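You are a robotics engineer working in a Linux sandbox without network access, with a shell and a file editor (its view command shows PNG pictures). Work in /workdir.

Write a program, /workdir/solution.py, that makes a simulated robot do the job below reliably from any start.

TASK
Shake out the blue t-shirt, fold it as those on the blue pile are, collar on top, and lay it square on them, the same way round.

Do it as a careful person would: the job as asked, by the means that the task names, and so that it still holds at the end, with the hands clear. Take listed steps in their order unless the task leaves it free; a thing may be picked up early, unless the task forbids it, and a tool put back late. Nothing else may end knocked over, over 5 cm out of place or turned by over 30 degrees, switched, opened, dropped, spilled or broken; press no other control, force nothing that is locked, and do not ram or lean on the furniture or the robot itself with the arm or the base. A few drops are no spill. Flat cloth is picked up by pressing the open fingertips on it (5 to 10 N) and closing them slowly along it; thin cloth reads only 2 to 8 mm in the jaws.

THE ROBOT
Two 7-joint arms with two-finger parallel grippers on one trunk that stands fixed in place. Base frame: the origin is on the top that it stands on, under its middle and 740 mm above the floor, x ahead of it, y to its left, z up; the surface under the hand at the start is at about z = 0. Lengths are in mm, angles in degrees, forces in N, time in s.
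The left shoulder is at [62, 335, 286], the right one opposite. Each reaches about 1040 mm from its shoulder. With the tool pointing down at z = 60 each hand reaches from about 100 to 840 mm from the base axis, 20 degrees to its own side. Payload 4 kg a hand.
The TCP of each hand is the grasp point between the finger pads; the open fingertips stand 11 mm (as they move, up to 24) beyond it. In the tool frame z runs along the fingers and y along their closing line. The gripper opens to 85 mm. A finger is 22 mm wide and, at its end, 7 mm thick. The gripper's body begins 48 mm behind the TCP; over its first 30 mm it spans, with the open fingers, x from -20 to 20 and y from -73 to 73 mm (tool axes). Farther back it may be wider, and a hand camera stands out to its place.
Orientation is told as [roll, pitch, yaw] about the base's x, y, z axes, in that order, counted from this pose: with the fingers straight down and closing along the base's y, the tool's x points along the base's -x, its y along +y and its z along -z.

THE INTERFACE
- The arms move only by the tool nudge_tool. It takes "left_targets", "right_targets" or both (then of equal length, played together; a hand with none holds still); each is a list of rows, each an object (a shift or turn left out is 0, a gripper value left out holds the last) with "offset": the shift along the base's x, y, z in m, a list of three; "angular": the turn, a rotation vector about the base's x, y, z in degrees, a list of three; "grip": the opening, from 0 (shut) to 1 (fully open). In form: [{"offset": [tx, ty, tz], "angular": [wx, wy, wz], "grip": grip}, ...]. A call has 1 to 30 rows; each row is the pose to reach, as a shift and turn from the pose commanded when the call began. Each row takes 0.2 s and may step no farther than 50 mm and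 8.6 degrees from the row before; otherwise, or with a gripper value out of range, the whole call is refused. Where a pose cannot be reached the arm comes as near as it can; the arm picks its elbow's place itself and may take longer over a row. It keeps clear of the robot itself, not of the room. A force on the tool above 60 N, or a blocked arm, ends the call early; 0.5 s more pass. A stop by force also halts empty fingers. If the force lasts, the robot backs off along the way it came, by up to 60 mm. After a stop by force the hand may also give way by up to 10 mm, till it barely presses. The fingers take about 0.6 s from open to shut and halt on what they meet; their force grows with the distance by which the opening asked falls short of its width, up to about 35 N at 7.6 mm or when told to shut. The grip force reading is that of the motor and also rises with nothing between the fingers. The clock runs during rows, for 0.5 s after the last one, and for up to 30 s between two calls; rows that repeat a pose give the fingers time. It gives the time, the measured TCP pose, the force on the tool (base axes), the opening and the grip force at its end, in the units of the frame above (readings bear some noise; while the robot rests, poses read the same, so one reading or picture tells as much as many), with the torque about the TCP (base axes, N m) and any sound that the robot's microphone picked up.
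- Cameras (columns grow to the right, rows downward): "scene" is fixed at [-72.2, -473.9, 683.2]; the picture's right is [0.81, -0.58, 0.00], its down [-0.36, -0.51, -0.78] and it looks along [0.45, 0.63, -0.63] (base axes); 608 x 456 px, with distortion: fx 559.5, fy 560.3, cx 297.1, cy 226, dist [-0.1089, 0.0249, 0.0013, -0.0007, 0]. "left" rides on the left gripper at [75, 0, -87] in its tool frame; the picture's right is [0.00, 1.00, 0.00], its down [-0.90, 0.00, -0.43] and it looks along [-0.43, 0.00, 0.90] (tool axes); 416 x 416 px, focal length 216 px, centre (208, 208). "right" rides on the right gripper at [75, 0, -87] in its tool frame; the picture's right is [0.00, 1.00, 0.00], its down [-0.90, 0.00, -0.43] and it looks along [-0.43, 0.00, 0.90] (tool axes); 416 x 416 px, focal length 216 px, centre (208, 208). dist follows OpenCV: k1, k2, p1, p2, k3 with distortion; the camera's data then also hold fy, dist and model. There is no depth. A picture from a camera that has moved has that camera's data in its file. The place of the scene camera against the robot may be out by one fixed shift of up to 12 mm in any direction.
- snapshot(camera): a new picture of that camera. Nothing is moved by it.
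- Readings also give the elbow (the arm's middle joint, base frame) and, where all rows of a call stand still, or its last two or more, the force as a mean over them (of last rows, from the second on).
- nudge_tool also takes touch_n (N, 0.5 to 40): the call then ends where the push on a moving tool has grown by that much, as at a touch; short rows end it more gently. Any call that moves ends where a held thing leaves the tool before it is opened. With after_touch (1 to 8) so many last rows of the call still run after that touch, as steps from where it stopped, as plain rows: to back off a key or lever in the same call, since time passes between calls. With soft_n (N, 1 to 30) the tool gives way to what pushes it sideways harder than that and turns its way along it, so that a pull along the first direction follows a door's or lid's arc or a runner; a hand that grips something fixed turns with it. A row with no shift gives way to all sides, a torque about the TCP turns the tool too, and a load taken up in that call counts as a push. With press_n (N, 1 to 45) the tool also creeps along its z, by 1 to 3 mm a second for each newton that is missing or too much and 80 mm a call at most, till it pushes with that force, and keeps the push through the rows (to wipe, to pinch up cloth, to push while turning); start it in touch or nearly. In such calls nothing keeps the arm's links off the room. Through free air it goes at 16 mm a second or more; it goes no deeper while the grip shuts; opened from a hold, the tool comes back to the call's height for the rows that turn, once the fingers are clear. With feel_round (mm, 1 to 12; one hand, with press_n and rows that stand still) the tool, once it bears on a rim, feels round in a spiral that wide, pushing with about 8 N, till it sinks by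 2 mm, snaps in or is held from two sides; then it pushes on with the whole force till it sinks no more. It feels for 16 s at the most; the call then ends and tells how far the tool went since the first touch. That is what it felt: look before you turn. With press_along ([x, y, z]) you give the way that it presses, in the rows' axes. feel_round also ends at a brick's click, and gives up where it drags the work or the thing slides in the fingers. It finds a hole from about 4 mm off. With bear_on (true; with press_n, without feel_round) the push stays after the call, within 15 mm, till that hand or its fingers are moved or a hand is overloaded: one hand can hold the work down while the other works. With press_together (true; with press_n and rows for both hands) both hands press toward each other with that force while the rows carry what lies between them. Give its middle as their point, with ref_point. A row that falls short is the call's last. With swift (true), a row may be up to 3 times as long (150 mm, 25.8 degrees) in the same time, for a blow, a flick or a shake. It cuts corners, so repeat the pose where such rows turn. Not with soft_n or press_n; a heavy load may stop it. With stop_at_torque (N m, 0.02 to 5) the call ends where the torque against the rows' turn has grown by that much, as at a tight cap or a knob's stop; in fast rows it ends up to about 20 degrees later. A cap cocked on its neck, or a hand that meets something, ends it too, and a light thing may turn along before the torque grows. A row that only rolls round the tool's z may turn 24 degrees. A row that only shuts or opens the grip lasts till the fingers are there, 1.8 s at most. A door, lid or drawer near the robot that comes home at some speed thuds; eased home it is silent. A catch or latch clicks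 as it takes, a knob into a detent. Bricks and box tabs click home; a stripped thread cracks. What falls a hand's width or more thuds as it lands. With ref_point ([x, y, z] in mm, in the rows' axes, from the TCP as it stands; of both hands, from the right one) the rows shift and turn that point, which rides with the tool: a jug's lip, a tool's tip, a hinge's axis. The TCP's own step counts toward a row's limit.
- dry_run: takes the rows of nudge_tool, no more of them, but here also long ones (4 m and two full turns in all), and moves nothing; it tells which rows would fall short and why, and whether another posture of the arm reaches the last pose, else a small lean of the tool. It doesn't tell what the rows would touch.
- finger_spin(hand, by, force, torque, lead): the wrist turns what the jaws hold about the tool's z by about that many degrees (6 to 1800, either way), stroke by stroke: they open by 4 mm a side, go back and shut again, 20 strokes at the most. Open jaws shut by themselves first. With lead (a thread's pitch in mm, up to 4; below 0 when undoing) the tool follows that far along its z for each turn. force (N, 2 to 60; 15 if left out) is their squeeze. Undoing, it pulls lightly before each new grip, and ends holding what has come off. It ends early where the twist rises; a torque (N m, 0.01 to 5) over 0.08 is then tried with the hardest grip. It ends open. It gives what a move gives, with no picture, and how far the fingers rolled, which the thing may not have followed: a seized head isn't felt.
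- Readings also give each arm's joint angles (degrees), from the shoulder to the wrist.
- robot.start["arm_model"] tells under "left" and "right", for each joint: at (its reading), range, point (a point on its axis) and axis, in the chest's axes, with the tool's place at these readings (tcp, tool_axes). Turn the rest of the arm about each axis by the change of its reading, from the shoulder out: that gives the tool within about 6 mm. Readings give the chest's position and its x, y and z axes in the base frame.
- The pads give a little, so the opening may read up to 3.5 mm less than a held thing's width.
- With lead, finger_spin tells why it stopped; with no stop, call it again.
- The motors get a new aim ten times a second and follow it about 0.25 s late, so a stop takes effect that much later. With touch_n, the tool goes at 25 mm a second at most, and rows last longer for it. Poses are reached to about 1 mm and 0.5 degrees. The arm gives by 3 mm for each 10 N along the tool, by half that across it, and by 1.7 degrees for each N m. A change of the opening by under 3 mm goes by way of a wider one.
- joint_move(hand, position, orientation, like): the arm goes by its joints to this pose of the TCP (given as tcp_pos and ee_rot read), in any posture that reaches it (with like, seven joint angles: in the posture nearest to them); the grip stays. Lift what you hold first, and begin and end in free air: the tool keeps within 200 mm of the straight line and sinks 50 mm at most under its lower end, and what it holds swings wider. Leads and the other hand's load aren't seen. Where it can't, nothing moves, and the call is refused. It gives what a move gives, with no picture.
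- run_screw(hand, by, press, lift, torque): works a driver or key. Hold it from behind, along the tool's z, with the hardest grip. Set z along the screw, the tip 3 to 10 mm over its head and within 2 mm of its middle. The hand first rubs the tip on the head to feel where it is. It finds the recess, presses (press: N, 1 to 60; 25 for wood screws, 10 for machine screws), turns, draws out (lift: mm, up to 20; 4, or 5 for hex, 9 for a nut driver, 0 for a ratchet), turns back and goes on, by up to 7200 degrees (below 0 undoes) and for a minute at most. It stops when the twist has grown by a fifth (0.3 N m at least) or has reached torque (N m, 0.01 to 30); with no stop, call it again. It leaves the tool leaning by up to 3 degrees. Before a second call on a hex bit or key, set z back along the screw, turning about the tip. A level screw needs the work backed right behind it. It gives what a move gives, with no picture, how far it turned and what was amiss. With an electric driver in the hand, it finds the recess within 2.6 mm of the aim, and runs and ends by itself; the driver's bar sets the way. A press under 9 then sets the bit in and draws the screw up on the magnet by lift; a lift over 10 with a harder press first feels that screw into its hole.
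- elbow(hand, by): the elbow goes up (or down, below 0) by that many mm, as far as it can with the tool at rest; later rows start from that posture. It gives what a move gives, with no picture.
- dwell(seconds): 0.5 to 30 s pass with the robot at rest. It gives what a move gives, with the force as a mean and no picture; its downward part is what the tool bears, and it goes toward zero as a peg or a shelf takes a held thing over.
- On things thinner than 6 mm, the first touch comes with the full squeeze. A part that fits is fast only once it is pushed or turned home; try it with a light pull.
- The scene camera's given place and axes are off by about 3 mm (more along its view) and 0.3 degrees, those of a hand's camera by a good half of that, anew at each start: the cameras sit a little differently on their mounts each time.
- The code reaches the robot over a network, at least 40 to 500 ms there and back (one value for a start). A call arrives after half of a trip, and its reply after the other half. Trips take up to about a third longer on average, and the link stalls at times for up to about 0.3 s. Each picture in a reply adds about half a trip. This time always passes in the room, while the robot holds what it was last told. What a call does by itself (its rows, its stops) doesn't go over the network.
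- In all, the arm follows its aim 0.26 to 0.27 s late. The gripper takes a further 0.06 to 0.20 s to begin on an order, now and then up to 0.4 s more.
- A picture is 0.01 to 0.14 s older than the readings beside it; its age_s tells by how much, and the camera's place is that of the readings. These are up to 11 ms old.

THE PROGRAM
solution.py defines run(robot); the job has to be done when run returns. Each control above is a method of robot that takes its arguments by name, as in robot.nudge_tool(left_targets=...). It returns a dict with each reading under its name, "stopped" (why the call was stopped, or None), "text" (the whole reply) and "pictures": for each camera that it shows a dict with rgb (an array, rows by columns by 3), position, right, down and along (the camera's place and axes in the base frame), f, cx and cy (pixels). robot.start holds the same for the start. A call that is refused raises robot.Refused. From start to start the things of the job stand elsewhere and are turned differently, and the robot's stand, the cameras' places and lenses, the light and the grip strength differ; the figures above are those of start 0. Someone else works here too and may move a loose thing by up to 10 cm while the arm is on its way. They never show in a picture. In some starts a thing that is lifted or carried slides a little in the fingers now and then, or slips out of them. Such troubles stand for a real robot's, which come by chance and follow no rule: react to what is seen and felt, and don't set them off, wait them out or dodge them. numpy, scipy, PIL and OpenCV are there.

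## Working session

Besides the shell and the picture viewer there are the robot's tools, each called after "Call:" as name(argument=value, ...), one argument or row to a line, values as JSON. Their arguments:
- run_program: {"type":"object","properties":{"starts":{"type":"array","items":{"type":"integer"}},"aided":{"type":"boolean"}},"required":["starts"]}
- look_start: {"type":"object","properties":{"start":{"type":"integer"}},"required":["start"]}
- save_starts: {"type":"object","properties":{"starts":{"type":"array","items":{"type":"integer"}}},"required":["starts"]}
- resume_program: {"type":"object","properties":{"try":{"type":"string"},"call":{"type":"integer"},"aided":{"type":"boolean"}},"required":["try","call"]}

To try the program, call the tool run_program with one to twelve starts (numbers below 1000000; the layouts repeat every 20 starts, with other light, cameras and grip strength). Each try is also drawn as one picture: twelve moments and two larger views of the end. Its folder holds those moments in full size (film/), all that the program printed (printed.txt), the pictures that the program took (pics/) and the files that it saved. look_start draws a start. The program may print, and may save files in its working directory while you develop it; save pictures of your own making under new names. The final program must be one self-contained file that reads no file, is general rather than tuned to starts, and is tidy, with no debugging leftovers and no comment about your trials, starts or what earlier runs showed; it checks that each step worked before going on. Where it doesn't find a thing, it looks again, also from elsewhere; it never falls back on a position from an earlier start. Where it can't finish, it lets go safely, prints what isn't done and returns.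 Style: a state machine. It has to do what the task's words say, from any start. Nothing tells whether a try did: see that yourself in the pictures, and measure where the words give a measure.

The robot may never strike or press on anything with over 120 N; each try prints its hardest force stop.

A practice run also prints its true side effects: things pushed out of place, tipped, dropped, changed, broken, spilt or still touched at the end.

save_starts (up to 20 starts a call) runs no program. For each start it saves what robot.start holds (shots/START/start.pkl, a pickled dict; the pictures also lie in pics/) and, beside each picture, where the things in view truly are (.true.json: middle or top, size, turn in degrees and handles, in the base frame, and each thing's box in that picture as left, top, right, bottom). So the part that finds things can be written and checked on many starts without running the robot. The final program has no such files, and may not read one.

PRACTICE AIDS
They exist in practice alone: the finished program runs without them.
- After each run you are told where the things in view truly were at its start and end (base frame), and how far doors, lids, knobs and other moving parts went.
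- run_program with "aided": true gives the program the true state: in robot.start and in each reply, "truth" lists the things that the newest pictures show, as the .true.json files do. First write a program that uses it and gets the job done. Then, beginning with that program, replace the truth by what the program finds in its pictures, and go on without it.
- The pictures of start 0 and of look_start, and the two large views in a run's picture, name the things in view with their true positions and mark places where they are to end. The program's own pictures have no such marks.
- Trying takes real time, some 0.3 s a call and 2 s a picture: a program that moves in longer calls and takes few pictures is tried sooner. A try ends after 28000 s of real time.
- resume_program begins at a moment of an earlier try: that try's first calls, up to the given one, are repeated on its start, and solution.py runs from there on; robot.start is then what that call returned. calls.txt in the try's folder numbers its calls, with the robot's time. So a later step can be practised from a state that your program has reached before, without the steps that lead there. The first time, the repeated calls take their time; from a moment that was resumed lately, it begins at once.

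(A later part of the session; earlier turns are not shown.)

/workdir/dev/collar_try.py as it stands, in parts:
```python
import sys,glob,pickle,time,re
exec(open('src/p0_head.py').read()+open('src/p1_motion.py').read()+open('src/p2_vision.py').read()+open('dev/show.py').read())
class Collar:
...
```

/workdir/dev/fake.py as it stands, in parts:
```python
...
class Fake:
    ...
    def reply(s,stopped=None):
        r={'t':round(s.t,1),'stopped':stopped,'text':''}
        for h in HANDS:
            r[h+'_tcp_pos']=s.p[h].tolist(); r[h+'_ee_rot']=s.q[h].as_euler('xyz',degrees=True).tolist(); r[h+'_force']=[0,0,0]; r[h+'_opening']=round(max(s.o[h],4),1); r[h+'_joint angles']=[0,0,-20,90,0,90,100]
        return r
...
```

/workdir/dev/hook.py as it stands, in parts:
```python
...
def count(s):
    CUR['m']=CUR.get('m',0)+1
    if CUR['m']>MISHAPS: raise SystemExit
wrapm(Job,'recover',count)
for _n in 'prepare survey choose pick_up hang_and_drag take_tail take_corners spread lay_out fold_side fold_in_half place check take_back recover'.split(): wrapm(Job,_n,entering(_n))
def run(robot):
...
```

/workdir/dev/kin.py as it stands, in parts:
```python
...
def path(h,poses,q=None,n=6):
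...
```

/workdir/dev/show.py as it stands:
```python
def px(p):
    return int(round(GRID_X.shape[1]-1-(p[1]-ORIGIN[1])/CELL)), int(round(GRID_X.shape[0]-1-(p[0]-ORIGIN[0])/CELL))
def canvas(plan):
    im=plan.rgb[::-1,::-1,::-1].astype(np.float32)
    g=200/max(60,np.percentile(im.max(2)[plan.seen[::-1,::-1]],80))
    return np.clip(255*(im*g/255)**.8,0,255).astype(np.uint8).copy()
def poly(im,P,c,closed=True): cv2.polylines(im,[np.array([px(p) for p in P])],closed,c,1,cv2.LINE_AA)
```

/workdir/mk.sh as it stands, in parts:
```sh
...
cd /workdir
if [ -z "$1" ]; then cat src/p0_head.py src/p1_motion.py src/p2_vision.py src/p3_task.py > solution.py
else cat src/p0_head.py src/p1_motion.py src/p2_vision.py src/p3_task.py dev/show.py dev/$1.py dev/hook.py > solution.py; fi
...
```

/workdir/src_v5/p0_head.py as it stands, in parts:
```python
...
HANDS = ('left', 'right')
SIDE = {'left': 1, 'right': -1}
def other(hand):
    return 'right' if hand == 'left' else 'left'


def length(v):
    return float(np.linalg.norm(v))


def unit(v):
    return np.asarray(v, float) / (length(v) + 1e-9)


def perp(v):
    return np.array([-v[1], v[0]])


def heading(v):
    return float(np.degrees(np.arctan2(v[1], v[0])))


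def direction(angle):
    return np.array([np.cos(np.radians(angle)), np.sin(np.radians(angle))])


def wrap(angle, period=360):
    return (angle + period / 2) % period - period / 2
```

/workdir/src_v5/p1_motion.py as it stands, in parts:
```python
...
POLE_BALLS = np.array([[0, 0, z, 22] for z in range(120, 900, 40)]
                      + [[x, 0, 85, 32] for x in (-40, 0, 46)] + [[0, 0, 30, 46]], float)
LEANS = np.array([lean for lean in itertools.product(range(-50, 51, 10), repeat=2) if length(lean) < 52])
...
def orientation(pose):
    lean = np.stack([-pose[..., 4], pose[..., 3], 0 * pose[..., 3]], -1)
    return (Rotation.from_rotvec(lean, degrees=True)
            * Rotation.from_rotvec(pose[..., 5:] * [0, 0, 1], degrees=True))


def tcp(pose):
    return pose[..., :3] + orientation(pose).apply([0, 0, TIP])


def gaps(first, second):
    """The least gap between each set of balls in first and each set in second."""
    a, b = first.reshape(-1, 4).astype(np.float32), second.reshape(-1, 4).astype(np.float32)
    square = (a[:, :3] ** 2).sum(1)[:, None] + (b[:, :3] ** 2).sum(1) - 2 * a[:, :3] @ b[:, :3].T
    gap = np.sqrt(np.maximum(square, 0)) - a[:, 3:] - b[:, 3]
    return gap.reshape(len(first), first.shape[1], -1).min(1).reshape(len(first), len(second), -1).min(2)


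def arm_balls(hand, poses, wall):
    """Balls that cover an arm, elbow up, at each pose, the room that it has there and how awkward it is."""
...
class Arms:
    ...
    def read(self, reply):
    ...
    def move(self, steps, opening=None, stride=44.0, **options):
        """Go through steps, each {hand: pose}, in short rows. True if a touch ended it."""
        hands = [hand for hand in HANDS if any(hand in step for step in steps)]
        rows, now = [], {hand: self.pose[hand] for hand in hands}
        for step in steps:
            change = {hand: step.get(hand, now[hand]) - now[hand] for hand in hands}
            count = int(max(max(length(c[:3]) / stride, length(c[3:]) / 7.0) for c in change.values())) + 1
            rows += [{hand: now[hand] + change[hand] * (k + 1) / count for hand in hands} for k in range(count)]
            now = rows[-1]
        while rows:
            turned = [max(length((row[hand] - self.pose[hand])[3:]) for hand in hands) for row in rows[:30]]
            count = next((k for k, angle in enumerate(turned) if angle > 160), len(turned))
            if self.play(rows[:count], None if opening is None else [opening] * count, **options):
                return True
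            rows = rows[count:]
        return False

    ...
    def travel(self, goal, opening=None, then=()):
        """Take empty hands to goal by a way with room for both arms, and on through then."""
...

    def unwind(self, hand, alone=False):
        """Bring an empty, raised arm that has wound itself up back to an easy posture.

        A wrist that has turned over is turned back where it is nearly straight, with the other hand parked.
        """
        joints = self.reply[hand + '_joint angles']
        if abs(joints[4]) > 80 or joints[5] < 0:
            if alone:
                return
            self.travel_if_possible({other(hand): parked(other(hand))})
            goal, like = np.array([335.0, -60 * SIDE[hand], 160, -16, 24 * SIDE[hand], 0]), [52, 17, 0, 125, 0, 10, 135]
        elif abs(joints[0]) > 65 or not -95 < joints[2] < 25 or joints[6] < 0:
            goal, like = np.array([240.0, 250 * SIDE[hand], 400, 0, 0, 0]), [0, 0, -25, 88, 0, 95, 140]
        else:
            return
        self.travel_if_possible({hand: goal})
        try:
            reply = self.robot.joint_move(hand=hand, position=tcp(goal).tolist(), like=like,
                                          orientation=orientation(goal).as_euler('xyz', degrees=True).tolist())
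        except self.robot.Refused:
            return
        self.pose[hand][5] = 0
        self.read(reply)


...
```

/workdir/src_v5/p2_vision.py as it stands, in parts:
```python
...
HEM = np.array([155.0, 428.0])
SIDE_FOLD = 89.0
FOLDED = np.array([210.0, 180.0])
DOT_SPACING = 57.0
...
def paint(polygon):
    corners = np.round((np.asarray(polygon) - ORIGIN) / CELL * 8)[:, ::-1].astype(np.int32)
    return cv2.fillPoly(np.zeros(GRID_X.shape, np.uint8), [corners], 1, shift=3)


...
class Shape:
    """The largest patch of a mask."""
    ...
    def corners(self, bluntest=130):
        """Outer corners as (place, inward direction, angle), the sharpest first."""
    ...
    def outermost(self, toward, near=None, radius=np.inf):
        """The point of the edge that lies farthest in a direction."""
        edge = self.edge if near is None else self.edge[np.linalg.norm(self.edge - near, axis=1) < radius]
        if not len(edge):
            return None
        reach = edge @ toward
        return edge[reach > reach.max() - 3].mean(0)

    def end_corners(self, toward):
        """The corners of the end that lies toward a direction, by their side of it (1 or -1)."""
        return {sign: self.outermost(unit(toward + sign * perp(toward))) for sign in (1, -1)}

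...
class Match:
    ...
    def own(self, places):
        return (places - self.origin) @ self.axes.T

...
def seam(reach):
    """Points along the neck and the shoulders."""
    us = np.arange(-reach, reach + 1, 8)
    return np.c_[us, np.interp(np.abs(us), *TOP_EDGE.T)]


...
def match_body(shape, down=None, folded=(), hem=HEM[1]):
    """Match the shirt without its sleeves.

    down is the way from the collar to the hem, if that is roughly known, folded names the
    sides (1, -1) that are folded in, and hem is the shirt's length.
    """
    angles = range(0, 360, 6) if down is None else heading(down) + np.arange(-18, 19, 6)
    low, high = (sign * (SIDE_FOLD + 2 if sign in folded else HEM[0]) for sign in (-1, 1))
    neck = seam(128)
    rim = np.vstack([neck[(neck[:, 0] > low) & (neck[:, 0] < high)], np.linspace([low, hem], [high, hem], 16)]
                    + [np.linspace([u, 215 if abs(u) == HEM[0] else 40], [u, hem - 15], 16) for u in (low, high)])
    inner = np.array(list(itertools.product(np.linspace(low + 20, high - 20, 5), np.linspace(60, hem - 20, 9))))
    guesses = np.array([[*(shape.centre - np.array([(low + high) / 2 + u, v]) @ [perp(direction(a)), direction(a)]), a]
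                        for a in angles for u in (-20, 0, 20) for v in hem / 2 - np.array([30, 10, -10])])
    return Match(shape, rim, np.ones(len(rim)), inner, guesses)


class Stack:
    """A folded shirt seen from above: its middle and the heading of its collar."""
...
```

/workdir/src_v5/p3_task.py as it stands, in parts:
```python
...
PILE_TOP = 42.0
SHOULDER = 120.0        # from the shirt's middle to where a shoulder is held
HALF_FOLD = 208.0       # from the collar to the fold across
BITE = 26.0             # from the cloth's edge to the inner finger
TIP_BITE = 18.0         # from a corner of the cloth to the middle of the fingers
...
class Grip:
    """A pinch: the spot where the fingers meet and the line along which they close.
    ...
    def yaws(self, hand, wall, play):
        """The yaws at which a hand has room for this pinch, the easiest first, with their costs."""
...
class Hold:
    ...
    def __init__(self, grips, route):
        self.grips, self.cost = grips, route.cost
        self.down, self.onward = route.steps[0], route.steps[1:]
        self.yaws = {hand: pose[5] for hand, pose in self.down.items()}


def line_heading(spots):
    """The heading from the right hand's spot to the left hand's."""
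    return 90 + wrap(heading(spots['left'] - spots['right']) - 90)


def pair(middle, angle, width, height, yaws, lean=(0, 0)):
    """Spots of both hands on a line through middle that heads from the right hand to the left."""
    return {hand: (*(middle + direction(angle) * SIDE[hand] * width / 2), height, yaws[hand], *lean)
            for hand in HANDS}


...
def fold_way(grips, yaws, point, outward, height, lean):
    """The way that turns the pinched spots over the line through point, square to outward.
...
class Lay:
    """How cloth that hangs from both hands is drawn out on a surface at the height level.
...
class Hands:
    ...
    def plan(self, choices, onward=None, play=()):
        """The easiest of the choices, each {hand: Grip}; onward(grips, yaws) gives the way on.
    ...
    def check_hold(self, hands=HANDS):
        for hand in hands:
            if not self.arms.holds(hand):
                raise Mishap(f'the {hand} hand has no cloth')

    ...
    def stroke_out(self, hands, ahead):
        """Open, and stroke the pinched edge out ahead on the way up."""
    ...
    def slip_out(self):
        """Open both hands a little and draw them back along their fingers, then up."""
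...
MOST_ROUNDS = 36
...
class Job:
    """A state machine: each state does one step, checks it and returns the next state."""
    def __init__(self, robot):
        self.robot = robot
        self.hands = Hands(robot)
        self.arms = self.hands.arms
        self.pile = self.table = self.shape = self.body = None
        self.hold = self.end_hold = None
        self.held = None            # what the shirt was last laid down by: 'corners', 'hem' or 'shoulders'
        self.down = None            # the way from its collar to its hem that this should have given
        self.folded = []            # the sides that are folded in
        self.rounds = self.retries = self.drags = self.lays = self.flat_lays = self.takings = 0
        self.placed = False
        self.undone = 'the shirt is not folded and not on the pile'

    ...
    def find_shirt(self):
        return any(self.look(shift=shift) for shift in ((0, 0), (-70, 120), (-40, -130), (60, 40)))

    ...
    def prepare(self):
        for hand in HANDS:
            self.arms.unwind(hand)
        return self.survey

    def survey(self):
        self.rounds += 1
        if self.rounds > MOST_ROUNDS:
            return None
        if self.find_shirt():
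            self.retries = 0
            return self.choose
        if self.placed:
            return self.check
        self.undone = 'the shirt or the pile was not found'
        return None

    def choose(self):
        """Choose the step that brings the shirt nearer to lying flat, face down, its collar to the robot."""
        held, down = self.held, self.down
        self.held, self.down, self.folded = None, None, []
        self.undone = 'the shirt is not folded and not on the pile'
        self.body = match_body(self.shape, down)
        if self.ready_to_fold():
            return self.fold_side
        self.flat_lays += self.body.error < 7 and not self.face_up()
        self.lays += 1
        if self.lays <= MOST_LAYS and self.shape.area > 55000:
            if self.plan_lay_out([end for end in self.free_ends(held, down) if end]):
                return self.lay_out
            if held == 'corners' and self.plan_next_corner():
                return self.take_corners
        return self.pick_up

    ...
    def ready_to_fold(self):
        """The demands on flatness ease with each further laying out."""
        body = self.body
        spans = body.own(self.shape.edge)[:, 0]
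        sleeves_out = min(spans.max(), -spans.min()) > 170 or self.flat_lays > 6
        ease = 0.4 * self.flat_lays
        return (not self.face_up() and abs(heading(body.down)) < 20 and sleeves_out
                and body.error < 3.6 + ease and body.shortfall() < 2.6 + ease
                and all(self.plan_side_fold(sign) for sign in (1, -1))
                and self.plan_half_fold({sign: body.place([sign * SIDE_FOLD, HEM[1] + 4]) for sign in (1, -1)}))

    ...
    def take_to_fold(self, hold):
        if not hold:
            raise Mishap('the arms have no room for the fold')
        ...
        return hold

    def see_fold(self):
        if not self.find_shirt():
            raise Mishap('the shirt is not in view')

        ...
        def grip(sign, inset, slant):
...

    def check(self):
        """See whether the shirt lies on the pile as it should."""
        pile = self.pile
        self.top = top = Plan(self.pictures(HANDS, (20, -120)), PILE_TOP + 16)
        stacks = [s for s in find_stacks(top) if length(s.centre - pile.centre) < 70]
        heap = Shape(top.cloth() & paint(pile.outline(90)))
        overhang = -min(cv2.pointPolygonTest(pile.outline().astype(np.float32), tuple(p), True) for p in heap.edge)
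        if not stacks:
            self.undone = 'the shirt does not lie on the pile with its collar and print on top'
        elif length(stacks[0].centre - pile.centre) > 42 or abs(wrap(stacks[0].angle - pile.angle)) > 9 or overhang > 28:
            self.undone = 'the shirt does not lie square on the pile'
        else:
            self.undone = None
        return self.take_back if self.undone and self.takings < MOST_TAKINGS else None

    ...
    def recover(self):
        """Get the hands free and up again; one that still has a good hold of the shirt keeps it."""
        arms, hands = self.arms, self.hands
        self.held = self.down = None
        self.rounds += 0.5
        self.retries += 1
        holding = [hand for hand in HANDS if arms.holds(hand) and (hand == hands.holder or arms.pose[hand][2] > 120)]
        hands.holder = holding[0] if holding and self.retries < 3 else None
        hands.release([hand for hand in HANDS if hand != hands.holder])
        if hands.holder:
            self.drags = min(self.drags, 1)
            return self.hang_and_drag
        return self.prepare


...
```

View /tmp/a.jpg

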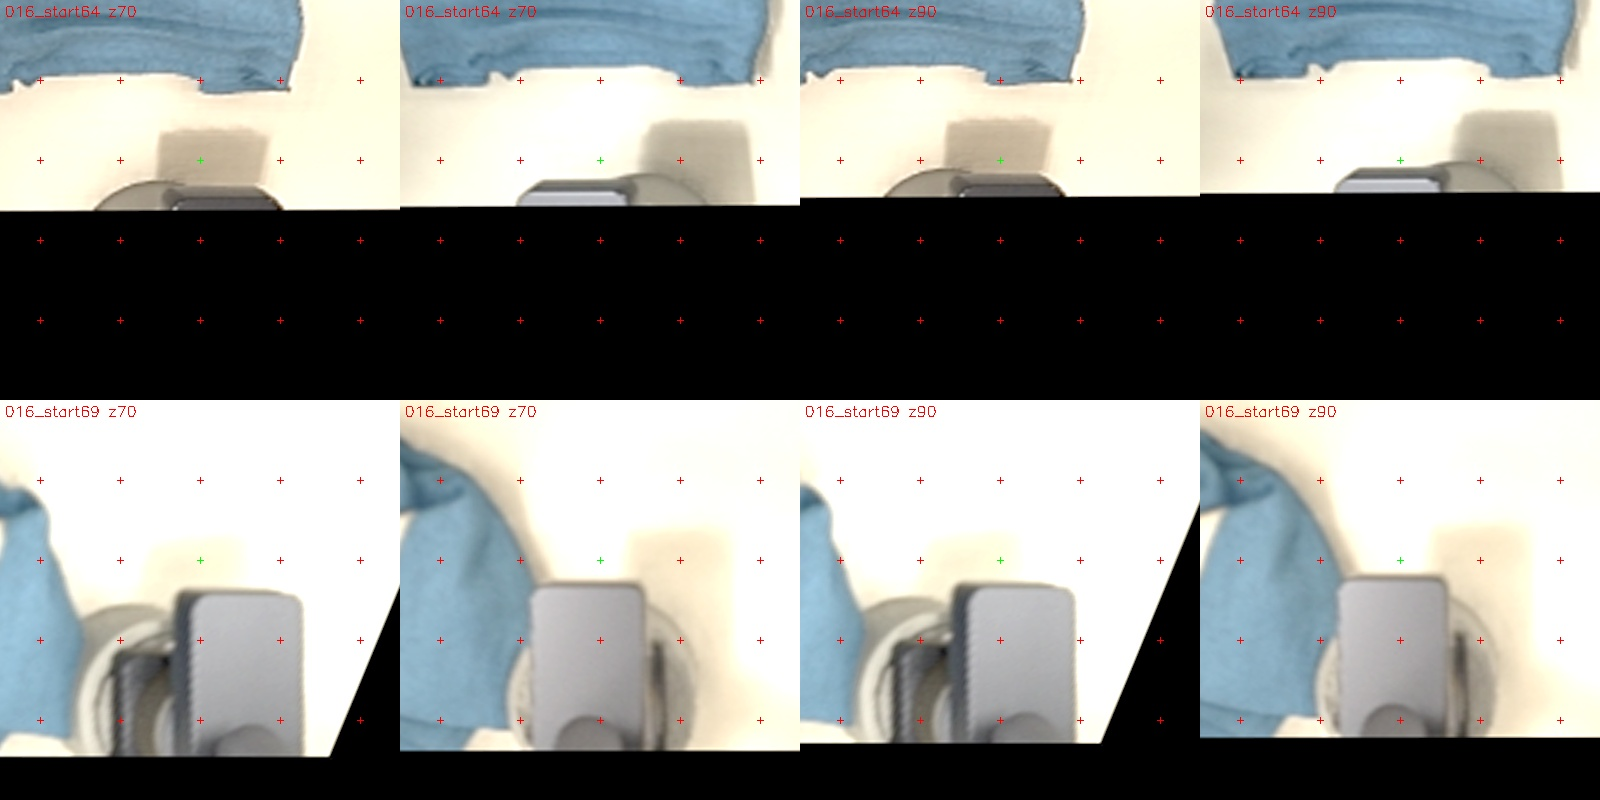

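```bash
cd /workdir; python - <<'E'
def sub(p,pairs):
    s=open(p).read()
    for a,b in pairs:
        assert s.count(a)==1,(s.count(a),a)
        s=s.replace(a,b)
    open(p,'w').write(s)
sub('src/p1_motion.py',[
("""                      + [[x, 0, 85, 32] for x in (-40, 0, 46)] + [[0, 0, 30, 46]], float)""",
"""                      + [[x, y, 102, 19] for x in (-60, 35, 64) for y in (-13, 13)]
                      + [[0, 0, 30, 46], [0, 0, 80, 46]], float)"""),
("""    def unwind(self, hand, alone=False):""","""    def turned_over(self, hand):
        joints = self.reply[hand + '_joint angles']
        return abs(joints[4]) > 80 or joints[5] < 0

    def unwind(self, hand, alone=False):"""),
("""        if abs(joints[4]) > 80 or joints[5] < 0:
            if alone:""","""        if self.turned_over(hand):
            if alone:"""),
])
sub('src/p2_vision.py',[
("SIDE_FOLD = 89.0\n","SIDE_FOLD = 89.0        # u of the side folds at the collar's end\nTAPER = 0.028           # how they run inward toward the hem\nHALF_FOLD = 214.0       # v of the fold across\n"),
("""    low, high = (sign * (SIDE_FOLD + 2 if sign in folded else HEM[0]) for sign in (-1, 1))
    neck = seam(128)
    rim = np.vstack([neck[(neck[:, 0] > low) & (neck[:, 0] < high)], np.linspace([low, hem], [high, hem], 16)]
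                    + [np.linspace([u, 215 if abs(u) == HEM[0] else 40], [u, hem - 15], 16) for u in (low, high)])
""","""    edges = [np.linspace([SIDE_FOLD + 2, 40], [SIDE_FOLD + 3 - TAPER * hem, hem - 15], 16) * [sign, 1] if sign in folded
             else np.linspace([sign * HEM[0], 215], [sign * HEM[0], hem - 15], 16) for sign in (-1, 1)]
    (low, high), neck = (edge[-1, 0] for edge in edges), seam(128)
    rim = np.vstack([neck[(neck[:, 0] > low) & (neck[:, 0] < high)], np.linspace([low, hem], [high, hem], 16), *edges])
"""),
])
p='src/p3_task.py'; s=open(p).read()
a=s.index('    def see_fold(self):'); b=s.index('    def check(self):')
s=s[:a]+'''    def review(self):
        """See whether the next of the three folds lies neatly, or the shirt still lies as before it."""
        if self.retries > 4 or not self.find_shirt():
            return self.survey
        for folds in range(min(self.folds + 1, 3), self.folds - 1, -1):
            if self.lies_folded(folds):
                self.folds, self.retries = folds, self.retries + 1 if folds == self.folds else 0
                return (self.fold_side, self.fold_side, self.fold_in_half, self.place)[folds]
        print('The fold is not neat.')
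        return self.choose

    def lies_folded(self, folds):
        sides, end = FOLD_ORDER[:folds], HEM[1] if folds < 3 else HALF_FOLD + 3
        body = match_body(self.shape, self.body.down, sides, end)
        us, vs = body.own(self.shape.edge).T
        neat = (body.error < (7 if folds < 3 else 9) and abs(np.ptp(vs) - end - 5) < 30
                and all((sign * us).max() < SIDE_FOLD + 26 for sign in sides))
        if neat:
            self.body = body
        return neat

    def plan_side_fold(self, sign):
        body = self.body
        outward = unit(sign * body.across + TAPER * body.down)
        tip = self.shape.outermost(unit(outward - 0.18 * body.down), body.place([sign * 200, 110]), 110)
        if tip is None:
            return None
        sleeve = Grip(tip - BITE * outward + 4 * body.down, outward, True)
        hem = Grip(self.shape.end_corners(body.down)[sign] - (BITE - 5) * outward - 10 * body.down, outward, True)
        point = body.place([sign * SIDE_FOLD, 40])
        return self.hands.plan([{hand: sleeve, other(hand): hem} for hand in HANDS],
                               lambda grips, yaws: fold_way(grips, yaws, point, outward, 20, 40), (-25, 25))

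    def fold_side(self):
        """Fold one side, with its sleeve, onto the back."""
        self.arms.move(self.take_to_fold(self.plan_side_fold(FOLD_ORDER[self.folds])).onward, stride=25)
        self.hands.check_hold()
        self.hands.slip_out()
        return self.review

    def half_fold_way(self, grips, yaws):
        """The hem is held taut, and on its way up it draws the collar clear of the robot."""
        body = self.body
        drawn = np.clip(COLLAR_CLEAR - body.origin[0], 0, 62)
        way = fold_way(grips, yaws, body.place([0, HALF_FOLD]), body.down, 28, 0)
        return [{hand: (*(spot[:2] + SIDE[hand] * 7 * body.across + shift * body.down), *spot[2:])
                 for hand, spot in spots.items()}
                for spots, shift in zip(way, np.r_[drawn / 5, drawn + 15, [drawn] * 4])]

    def plan_half_fold(self, corners):
        """Plan to hold the hem by its corners, or beside them where the hands would have to lean far."""
        body, holds = self.body, []
        for inset, slant in ((20, 45), (30, 52), (40, 58), (50, 62)):
            grips = {hand: Grip(corners[SIDE[hand]] - inset * body.down - 18 * SIDE[hand] * body.across,
                                direction(heading(body.down) + SIDE[hand] * slant), True, 8, 38, tilt=8, turns=(200, 360))
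                     for hand in HANDS}
            hold = self.hands.plan([grips], self.half_fold_way)
            if hold and hold.lean < 25:
                return hold
            holds += [hold] if hold else []
        return min(holds, key=lambda hold: hold.lean, default=None)

    def fold_in_half(self):
        """Fold the hem over to the collar."""
        hold = self.take_to_fold(self.plan_half_fold(self.shape.end_corners(self.body.down)))
        self.arms.move(hold.onward, stride=25)
        self.hands.check_hold()
        self.hands.stroke_out(HANDS, -0.5 * self.body.down)
        return self.review

    # -------- onto the pile

    def place(self):
        """Carry the folded shirt by its fold, and draw it onto the pile from the collar's end."""
        pile, body, hands = self.pile, self.body, self.hands
        us, vs = body.own(self.shape.edge).T
        sides = {hand: SIDE[hand] * ((SIDE[hand] * us[vs > vs.max() - 50]).max() - 27) for hand in HANDS}
        fold = np.mean([vs[np.abs(us - side) < 8].max() for side in sides.values()])
        grips = {hand: Grip(body.place([side, fold - 28]), body.down, True, 12, 46, tilt=20,
                            turns=(-90, 200) if hand == 'left' else (200, 360)) for hand, side in sides.items()}
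        spots = {hand: grip.spot for hand, grip in grips.items()}
        ahead, size = -direction(pile.angle), fold - vs.min()
        lay = Lay(pile.centre - ahead * (size / 2 + 4), ahead, pile.angle + 90, size - 15, 18, PILE_TOP + 12)

        def way(_, yaws):
            turned = {hand: yaws[hand] + wrap(lay.angle - line_heading(spots)) for hand in HANDS}
            width, clear = length(spots['left'] - spots['right']), lay.level + lay.hanging + 45
            lift = [{hand: (*(spots[hand] - body.down * on), up, yaws[hand]) for hand in HANDS}
                    for on, up in ((20, 90), (50, 190), (40, clear))]
            return lift + [pair(lay.tail - ahead * lay.drag, lay.angle, width, clear, turned)] + lay.way(width, turned, 15)
        hold = self.take_to_fold(hands.plan([grips], way, (-25, 25)))
        self.folds, self.placed = None, True
        self.arms.move(hold.onward[:4], stride=30)
        hands.check_hold()
        self.arms.move(hold.onward[4:], stride=22)
        hands.slip_out()
        return self.check

'''+s[b:]
open(p,'w').write(s)
sub(p,[
("HALF_FOLD = 208.0       # from the collar to the fold across\n","COLLAR_CLEAR = 115.0    # the least x of the collar at which the hands have room over it\nFOLD_ORDER = (1, -1)    # of the two sides\n"),
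("""        self.yaws = {hand: pose[5] for hand, pose in self.down.items()}
""","""        self.yaws = {hand: pose[5] for hand, pose in self.down.items()}
        self.lean = max(length(pose[3:5]) for pose in self.down.values())
"""),
("        self.folded = []            # the sides that are folded in\n","        self.folds = None           # how many folds are made, once the folding has begun\n"),
("""for hand in hands}
        self.arms.travel(poses, 85)
""","""for hand in hands}
        for hand in filter(self.arms.turned_over, hands):
            self.arms.unwind(hand, alone=len(hands) == 1)
        self.arms.travel(poses, 85)
"""),
("""            self.arms.unwind(hand)
        return self.survey
""","""            self.arms.unwind(hand)
        return self.survey if self.folds is None else self.review
"""),
("        self.held, self.down, self.folded = None, None, []\n","        self.held = self.down = self.folds = None\n"),
("""        if self.ready_to_fold():
            return""","""        if self.ready_to_fold():
            self.folds = 0
            return"""),
("        self.rounds += 1\n        if self.rounds > MOST_ROUNDS:","        self.rounds, self.folds = self.rounds + 1, None\n        if self.rounds > MOST_ROUNDS:"),
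("for sign in (1, -1))\n                and self.plan_half_fold({sign: body.place([sign * SIDE_FOLD, HEM[1] + 4]) for sign in (1, -1)}))",
 "for sign in FOLD_ORDER)\n                and self.plan_half_fold({sign: body.place([sign * (SIDE_FOLD - 8), HEM[1] + 4]) for sign in (1, -1)}))"),
("            self.drags = min(self.drags, 1)\n","            self.drags, self.folds = min(self.drags, 1), None\n"),
])
E
sed -i "s/for _n in 'prepare survey choose pick_up/for _n in 'prepare survey review choose pick_up/" dev/hook.py
cat > dev/half.py <<'E'
import sys,itertools,pickle
exec(''.join(open(f'src/{f}.py').read() for f in ('p0_head','p1_motion','p2_vision','p3_task')))
sys.path.insert(0,'dev'); import kin
class R:
    start={h+k:v for h in HANDS for k,v in (('_tcp_pos',np.array([295,SIDE[h]*175,478.])),('_ee_rot',[0,0,0]))}
class Stop(Exception): pass
def show(hold,wall,v):
    if not hold: return 'NONE'
    steps=[hold.down]+hold.onward
    if v:
        Q={h:kin.path(h,[(tcp(p),orientation(p)) for p in [np.array([295,SIDE[h]*175,455,0,0,0.]),np.r_[350,SIDE[h]*140,300,0,0,steps[0][h][5]/2],steps[0][h]+[0,0,110,0,0,0]]+[s[h] for s in steps]],[20,-3,-20,78,0,105,145],n=12)[3:] for h in HANDS}
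        for i,s in enumerate(steps):
            B={h:arm_balls(h,s[h][None],wall) for h in HANDS}
            print('   ',*(f"{s[h].round().astype(int).tolist()} r{B[h][1][0]:.0f} s{B[h][2][0]:.1f} q{Q[h][i][0].round().astype(int).tolist()}{'!' if Q[h][i][1]>.01 else ''}" for h in HANDS),'gap',round(float(gaps(B['left'][0],B['right'][0])[0,0])))
    return f"{hold.cost:.0f}/{hold.yaws['left']:.0f}/l{hold.lean:.0f}"
def case(wall,x,y,a,py=-265,v=False):
    J=Job(R); J.arms.wall=wall; J.pile=Stack(np.array([wall-220.,py]),1.)
    d=direction(a); o=np.array([x,y],float); ax=np.array([perp(d),d])
    J.shape=Shape(paint(o+np.array([[0,12],[51,0],[91,20],[80,430],[-80,430],[-91,20],[-51,0]])@ax)); J.body=match_body(J.shape,d,[1,-1])
    out=[]
    def grab(hold): out.append(show(hold,wall,v)); raise Stop
    J.hands.pinch=grab
    try: J.fold_in_half()
    except Stop: pass
    except Mishap: out.append('NOHALF')
    o=o+d*max(115-x,0)
    J.shape=Shape(paint(o+np.array([[0,12],[51,0],[90,20],[87,217],[-87,217],[-90,20],[-51,0]])@ax)); J.lies_folded(3)
    try: J.place()
    except Stop: pass
    except Mishap: out.append('NOPLACE')
    return out
if __name__=='__main__':
    case(525,70,85,0,v=True); case(625,110,30,0,-365,v=True)
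    for wall,xs in ((525,(55,68,82)),(575,(75,90,110)),(625,(90,115,135))):
        for x in xs: print(wall,x,[ ' '.join(case(wall,x,y,a,py)) for y,py in ((20,-365 if wall>525 else -315),(95,-265)) for a in (-7,0,7)])
E
time python dev/half.py
```

```text
    [481, 162, 8, -12, 19, 322] r9 s15.7 q[2, 39, -10, 123, -74, 11, -79] [480, 10, 8, -12, -19, -322] r8 s25.7 q[37, 42, 5, 111, -67, 14, -112] gap 88
    [461, 154, 75, -10, 10, 317] r24 s14.1 q[37, 28, 25, 120, -43, 27, -116] [461, 18, 75, -10, -20, -317] r14 s23.7 q[49, 35, 22, 111, -57, 28, -120] gap 65
    [452, 154, 141, -10, 10, 300] r28 s6.9 q[46, 20, 34, 118, -31, 37, -111] [452, 18, 140, -10, -10, -300] r24 s14.2 q[71, 33, 45, 102, -37, 45, -128] gap 61
    [333, 153, 173, 0, 10, 270] r71 s1.5 q[51, 8, 31, 123, -18, 48, -98] [333, 18, 173, 0, -10, -270] r48 s6.0 q[80, 24, 45, 107, -31, 54, -110] gap 48
    [229, 153, 149, 0, 0, 240] r63 s0.0 q[65, 3, 20, 133, -1, 45, -104] [230, 17, 149, 0, -10, -240] r65 s1.6 q[91, 17, 39, 120, -25, 42, -96] gap 33
    [169, 153, 91, 10, 0, 223] r27 s0.3 q[58, 13, 14, 139, -17, 37, -73] [170, 17, 91, 0, -10, -223] r51 s0.5 q[91, 20, 27, 129, -30, 27, -82] gap 43
    [153, 153, 28, 20, 0, 218] r27 s0.3 q[42, 30, 2, 139, -29, 30, -51] [154, 17, 28, 0, -10, -218] r24 s0.3 q[79, 29, 10, 133, -42, 12, -68] gap 42
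    [327, 145, 12, 20, 14, 90] r27 s0.0 q[10, 41, -8, 117, -21, 40, 92] [327, 25, 12, 20, -21, -270] r29 s6.5 q[32, 45, 0, 107, -44, 43, -85] gap 35
    [284, 145, 90, 10, 10, 90] r83 s0.0 q[19, 21, -7, 128, -18, 38, 80] [284, 25, 90, 0, -20, -270] r48 s8.2 q[50, 23, 4, 126, -44, 22, -96] gap 31
    [254, 145, 190, 10, 10, 90] r111 s0.0 q[19, 5, -8, 123, -15, 57, 72] [254, 25, 190, 0, -20, -270] r44 s9.6 q[66, 9, 17, 121, -26, 38, -121] gap 31
    [264, 145, 300, 10, 10, 90] r107 s0.0 q[19, -1, -7, 107, -14, 80, 68] [264, 25, 300, 0, -20, -270] r45 s9.1 q[69, 2, 20, 106, -16, 58, -132] gap 31
    [434, -203, 300, 0, 10, 91] r26 s0.0 q[48, 45, -11, 38, 2, 89, 34] [436, -323, 300, 0, -20, -269] r25 s0.0 q[25, 16, 54, 95, -30, 87, -56] gap 27
    [434, -203, 271, 0, 10, 91] r27 s0.0 q[48, 44, -11, 45, 2, 83, 34] [436, -323, 271, 0, -20, -269] r25 s0.0 q[22, 16, 50, 99, -30, 82, -54] gap 27
    [434, -203, 251, 0, 10, 91] r27 s0.0 q[47, 44, -11, 48, 2, 80, 34] [436, -323, 251, 0, -20, -269] r25 s0.0 q[20, 17, 46, 101, -31, 78, -53] gap 27
    [414, -203, 235, 0, 10, 91] r47 s0.0 q[48, 42, -11, 55, 2, 75, 33] [416, -323, 235, -10, -20, -269] r59 s0.0 q[21, 7, 46, 116, -32, 62, -49] gap 31
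    [384, -204, 221, 0, 10, 91] r77 s0.0 q[50, 40, -11, 62, 2, 70, 30] [386, -324, 221, -10, -20, -269] r89 s0.0 q[21, 4, 46, 121, -30, 59, -48] gap 31
    [350, -204, 201, 0, 10, 91] r111 s0.0 q[53, 38, -11, 69, 2, 65, 27] [352, -324, 201, -10, -20, -269] r89 s0.0 q[20, 1, 46, 128, -29, 55, -45] gap 31
    [286, -205, 152, -10, 10, 91] r90 s0.0 q[68, 34, -5, 86, 12, 47, 11] [288, -325, 152, 0, -20, -269] r57 s0.0 q[16, 8, 47, 134, -28, 55, -39] gap 30
    [244, -206, 102, -10, 10, 91] r67 s0.0 q[73, 37, -3, 92, 14, 39, 4] [246, -326, 102, 10, -20, -269] r41 s0.0 q[10, 20, 43, 137, -31, 53, -31] gap 40
    [224, -206, 71, -10, 10, 91] r52 s0.0 q[76, 39, -2, 95, 15, 35, 0] [226, -326, 71, 20, -20, -269] r56 s0.0 q[8, 31, 39, 134, -31, 55, -31] gap 44
    [215, -207, 60, -10, 10, 91] r46 s0.0 q[78, 40, -1, 96, 16, 33, -2] [217, -327, 60, 20, -20, -269] r45 s0.0 q[5, 32, 36, 136, -32, 51, -29] gap 44
    [532, 104, 8, 1, 11, 315] r31 s13.7 q[34, 48, 24, 95, -41, 45, -121] [532, -44, 8, 1, -11, -315] r24 s16.8 q[42, 51, 28, 90, -44, 48, -127] gap 70
    [503, 98, 78, 0, 10, 311] r33 s12.7 q[43, 39, 33, 99, -40, 51, -120] [503, -38, 79, 0, -10, -311] r26 s15.8 q[51, 43, 39, 93, -44, 55, -125] gap 59
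    [457, 98, 147, 0, 10, 296] r45 s7.5 q[50, 29, 39, 102, -34, 56, -112] [457, -38, 148, 0, -10, -296] r38 s10.0 q[60, 34, 46, 97, -39, 60, -116] gap 57
    [333, 98, 181, 0, 10, 270] r62 s2.9 q[65, 11, 38, 118, -21, 50, -104] [333, -37, 182, 0, -10, -270] r54 s4.6 q[78, 18, 47, 113, -27, 53, -106] gap 48
    [224, 99, 156, 0, 10, 244] r59 s0.9 q[75, 2, 30, 134, -13, 38, -100] [223, -37, 156, 0, -10, -244] r65 s1.8 q[91, 9, 41, 127, -19, 40, -101] gap 57
    [161, 99, 94, 0, 0, 229] r39 s0.6 q[84, 13, 21, 137, -9, 31, -105] [160, -37, 94, 0, -10, -229] r40 s1.1 q[91, 14, 29, 137, -29, 24, -86] gap 43
    [144, 99, 28, 10, 0, 225] r30 s0.7 q[61, 27, 4, 138, -28, 22, -76] [143, -37, 28, 0, 0, -225] r26 s0.9 q[92, 29, 24, 133, -30, 23, -88] gap 26
    [327, 91, 12, 20, 14, 90] r44 s0.0 q[16, 42, -10, 113, -22, 40, 85] [327, -31, 12, 20, -21, -270] r42 s5.0 q[26, 44, 1, 112, -44, 43, -78] gap 37
    [284, 91, 90, 10, 10, 90] r107 s0.0 q[27, 23, -7, 124, -18, 38, 71] [284, -31, 90, 10, -20, -270] r61 s6.6 q[35, 25, 2, 125, -42, 36, -87] gap 28
    [254, 91, 190, 10, 10, 90] r133 s0.0 q[29, 8, -8, 119, -16, 56, 63] [254, -31, 190, 0, -20, -270] r51 s8.0 q[50, 4, 6, 127, -24, 38, -115] gap 32
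    [264, 91, 300, 10, 10, 90] r113 s0.0 q[28, 2, -7, 103, -14, 77, 59] [264, -31, 300, 0, -20, -270] r52 s7.5 q[49, -4, 6, 111, -16, 60, -126] gap 32
    [534, -302, 300, -10, 30, 91] r27 s0.0 q[46, 48, -6, 39, -8, 64, 42] [536, -424, 300, 0, -10, -269] r25 s0.0 q[3, 28, 36, 71, -25, 91, -58] gap 46
    [534, -302, 271, -20, 20, 91] r28 s0.0 q[56, 49, 3, 40, 3, 63, 34] [536, -424, 271, 0, -10, -269] r25 s0.0 q[1, 29, 31, 75, -23, 85, -58] gap 35
    [534, -302, 251, -20, 20, 91] r36 s0.0 q[56, 49, 3, 43, 3, 59, 34] [536, -424, 251, 0, -10, -269] r25 s0.0 q[-1, 29, 28, 78, -22, 82, -58] gap 35
    [514, -302, 235, -20, 20, 91] r52 s0.0 q[58, 48, 4, 50, 3, 55, 32] [516, -424, 235, 0, -10, -269] r45 s0.0 q[-2, 27, 26, 84, -21, 77, -58] gap 35
    [484, -303, 221, -20, 20, 91] r71 s0.0 q[61, 46, 4, 57, 4, 50, 29] [486, -425, 221, 0, -10, -269] r75 s0.0 q[-3, 24, 25, 91, -20, 73, -56] gap 35
    [450, -303, 201, -20, 20, 91] r93 s0.0 q[64, 44, 6, 64, 5, 45, 25] [452, -425, 201, 0, -10, -269] r109 s0.0 q[-4, 21, 24, 99, -19, 67, -54] gap 35
    [386, -304, 153, -20, 20, 91] r95 s0.0 q[72, 43, 9, 75, 8, 36, 17] [388, -426, 153, 0, -10, -269] r121 s0.0 q[-6, 18, 24, 114, -19, 56, -47] gap 35
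    [344, -305, 102, -20, 20, 91] r76 s0.0 q[78, 45, 12, 82, 9, 28, 10] [346, -427, 102, 0, -10, -269] r103 s0.0 q[-11, 20, 23, 125, -23, 45, -39] gap 35
    [324, -305, 71, -20, 20, 91] r65 s0.0 q[81, 48, 13, 84, 9, 24, 7] [326, -427, 71, 0, -10, -269] r75 s0.0 q[-15, 23, 20, 130, -27, 37, -32] gap 35
    [315, -306, 60, -20, 20, 91] r60 s0.0 q[83, 48, 14, 85, 9, 23, 6] [317, -428, 60, 0, -10, -269] r64 s0.0 q[-17, 24, 18, 132, -28, 34, -30] gap 35
525 55 ['172/315/l22 59/83/l34', '167/322/l22 51/90/l29', '166/329/l22 44/97/l29', '188/315/l22 74/83/l34', '169/322/l22 63/90/l29', '160/329/l22 53/96/l29']
525 68 ['196/321/l22 61/83/l34', '168/322/l22 51/90/l29', '191/335/l22 44/97/l29', '195/315/l36 72/84/l34', '169/322/l22 63/90/l29', '187/335/l16 53/96/l29']
525 82 ['199/321/l29 60/83/l34', '192/328/l22 51/90/l29', '210/339/l22 45/97/l29', 'NOHALF 73/83/l34', '187/322/l36 63/90/l29', '187/335/l29 53/97/l29']
575 75 ['137/308/l22 61/83/l29', '133/315/l16 52/90/l29', '134/322/l22 44/97/l29', '150/308/l22 73/83/l29', '136/315/l16 61/90/l29', '127/322/l22 51/97/l29']
575 90 ['138/308/l22 61/83/l29', '133/315/l22 52/90/l29', '134/322/l22 44/97/l29', '151/308/l22 72/84/l29', '135/315/l22 61/90/l29', '128/322/l22 51/97/l29']
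575 110 ['161/315/l22 62/83/l29', '155/322/l22 52/90/l29', '156/329/l22 45/97/l29', '172/315/l22 74/83/l29', '157/322/l22 61/90/l29', '150/329/l22 50/97/l29']
625 90 ['133/308/l11 62/83/l29', '129/315/l8 53/90/l29', '130/322/l11 44/97/l29', '147/308/l11 71/84/l29', '132/315/l11 60/90/l29', '124/322/l11 50/97/l29']
625 115 ['130/308/l16 63/83/l29', '125/315/l11 53/90/l29', '126/322/l16 43/97/l29', '142/308/l16 73/83/l29', '127/315/l11 60/90/l29', '120/322/l16 48/97/l29']
625 135 ['125/308/l22 58/83/l29', '120/315/l16 49/90/l29', '122/322/l22 40/97/l29', '136/308/l22 68/83/l29', '121/315/l16 56/90/l29', '116/322/l22 45/97/l29']
real	0m44.570s
user	1m4.163s
sys	0m2.579s
```

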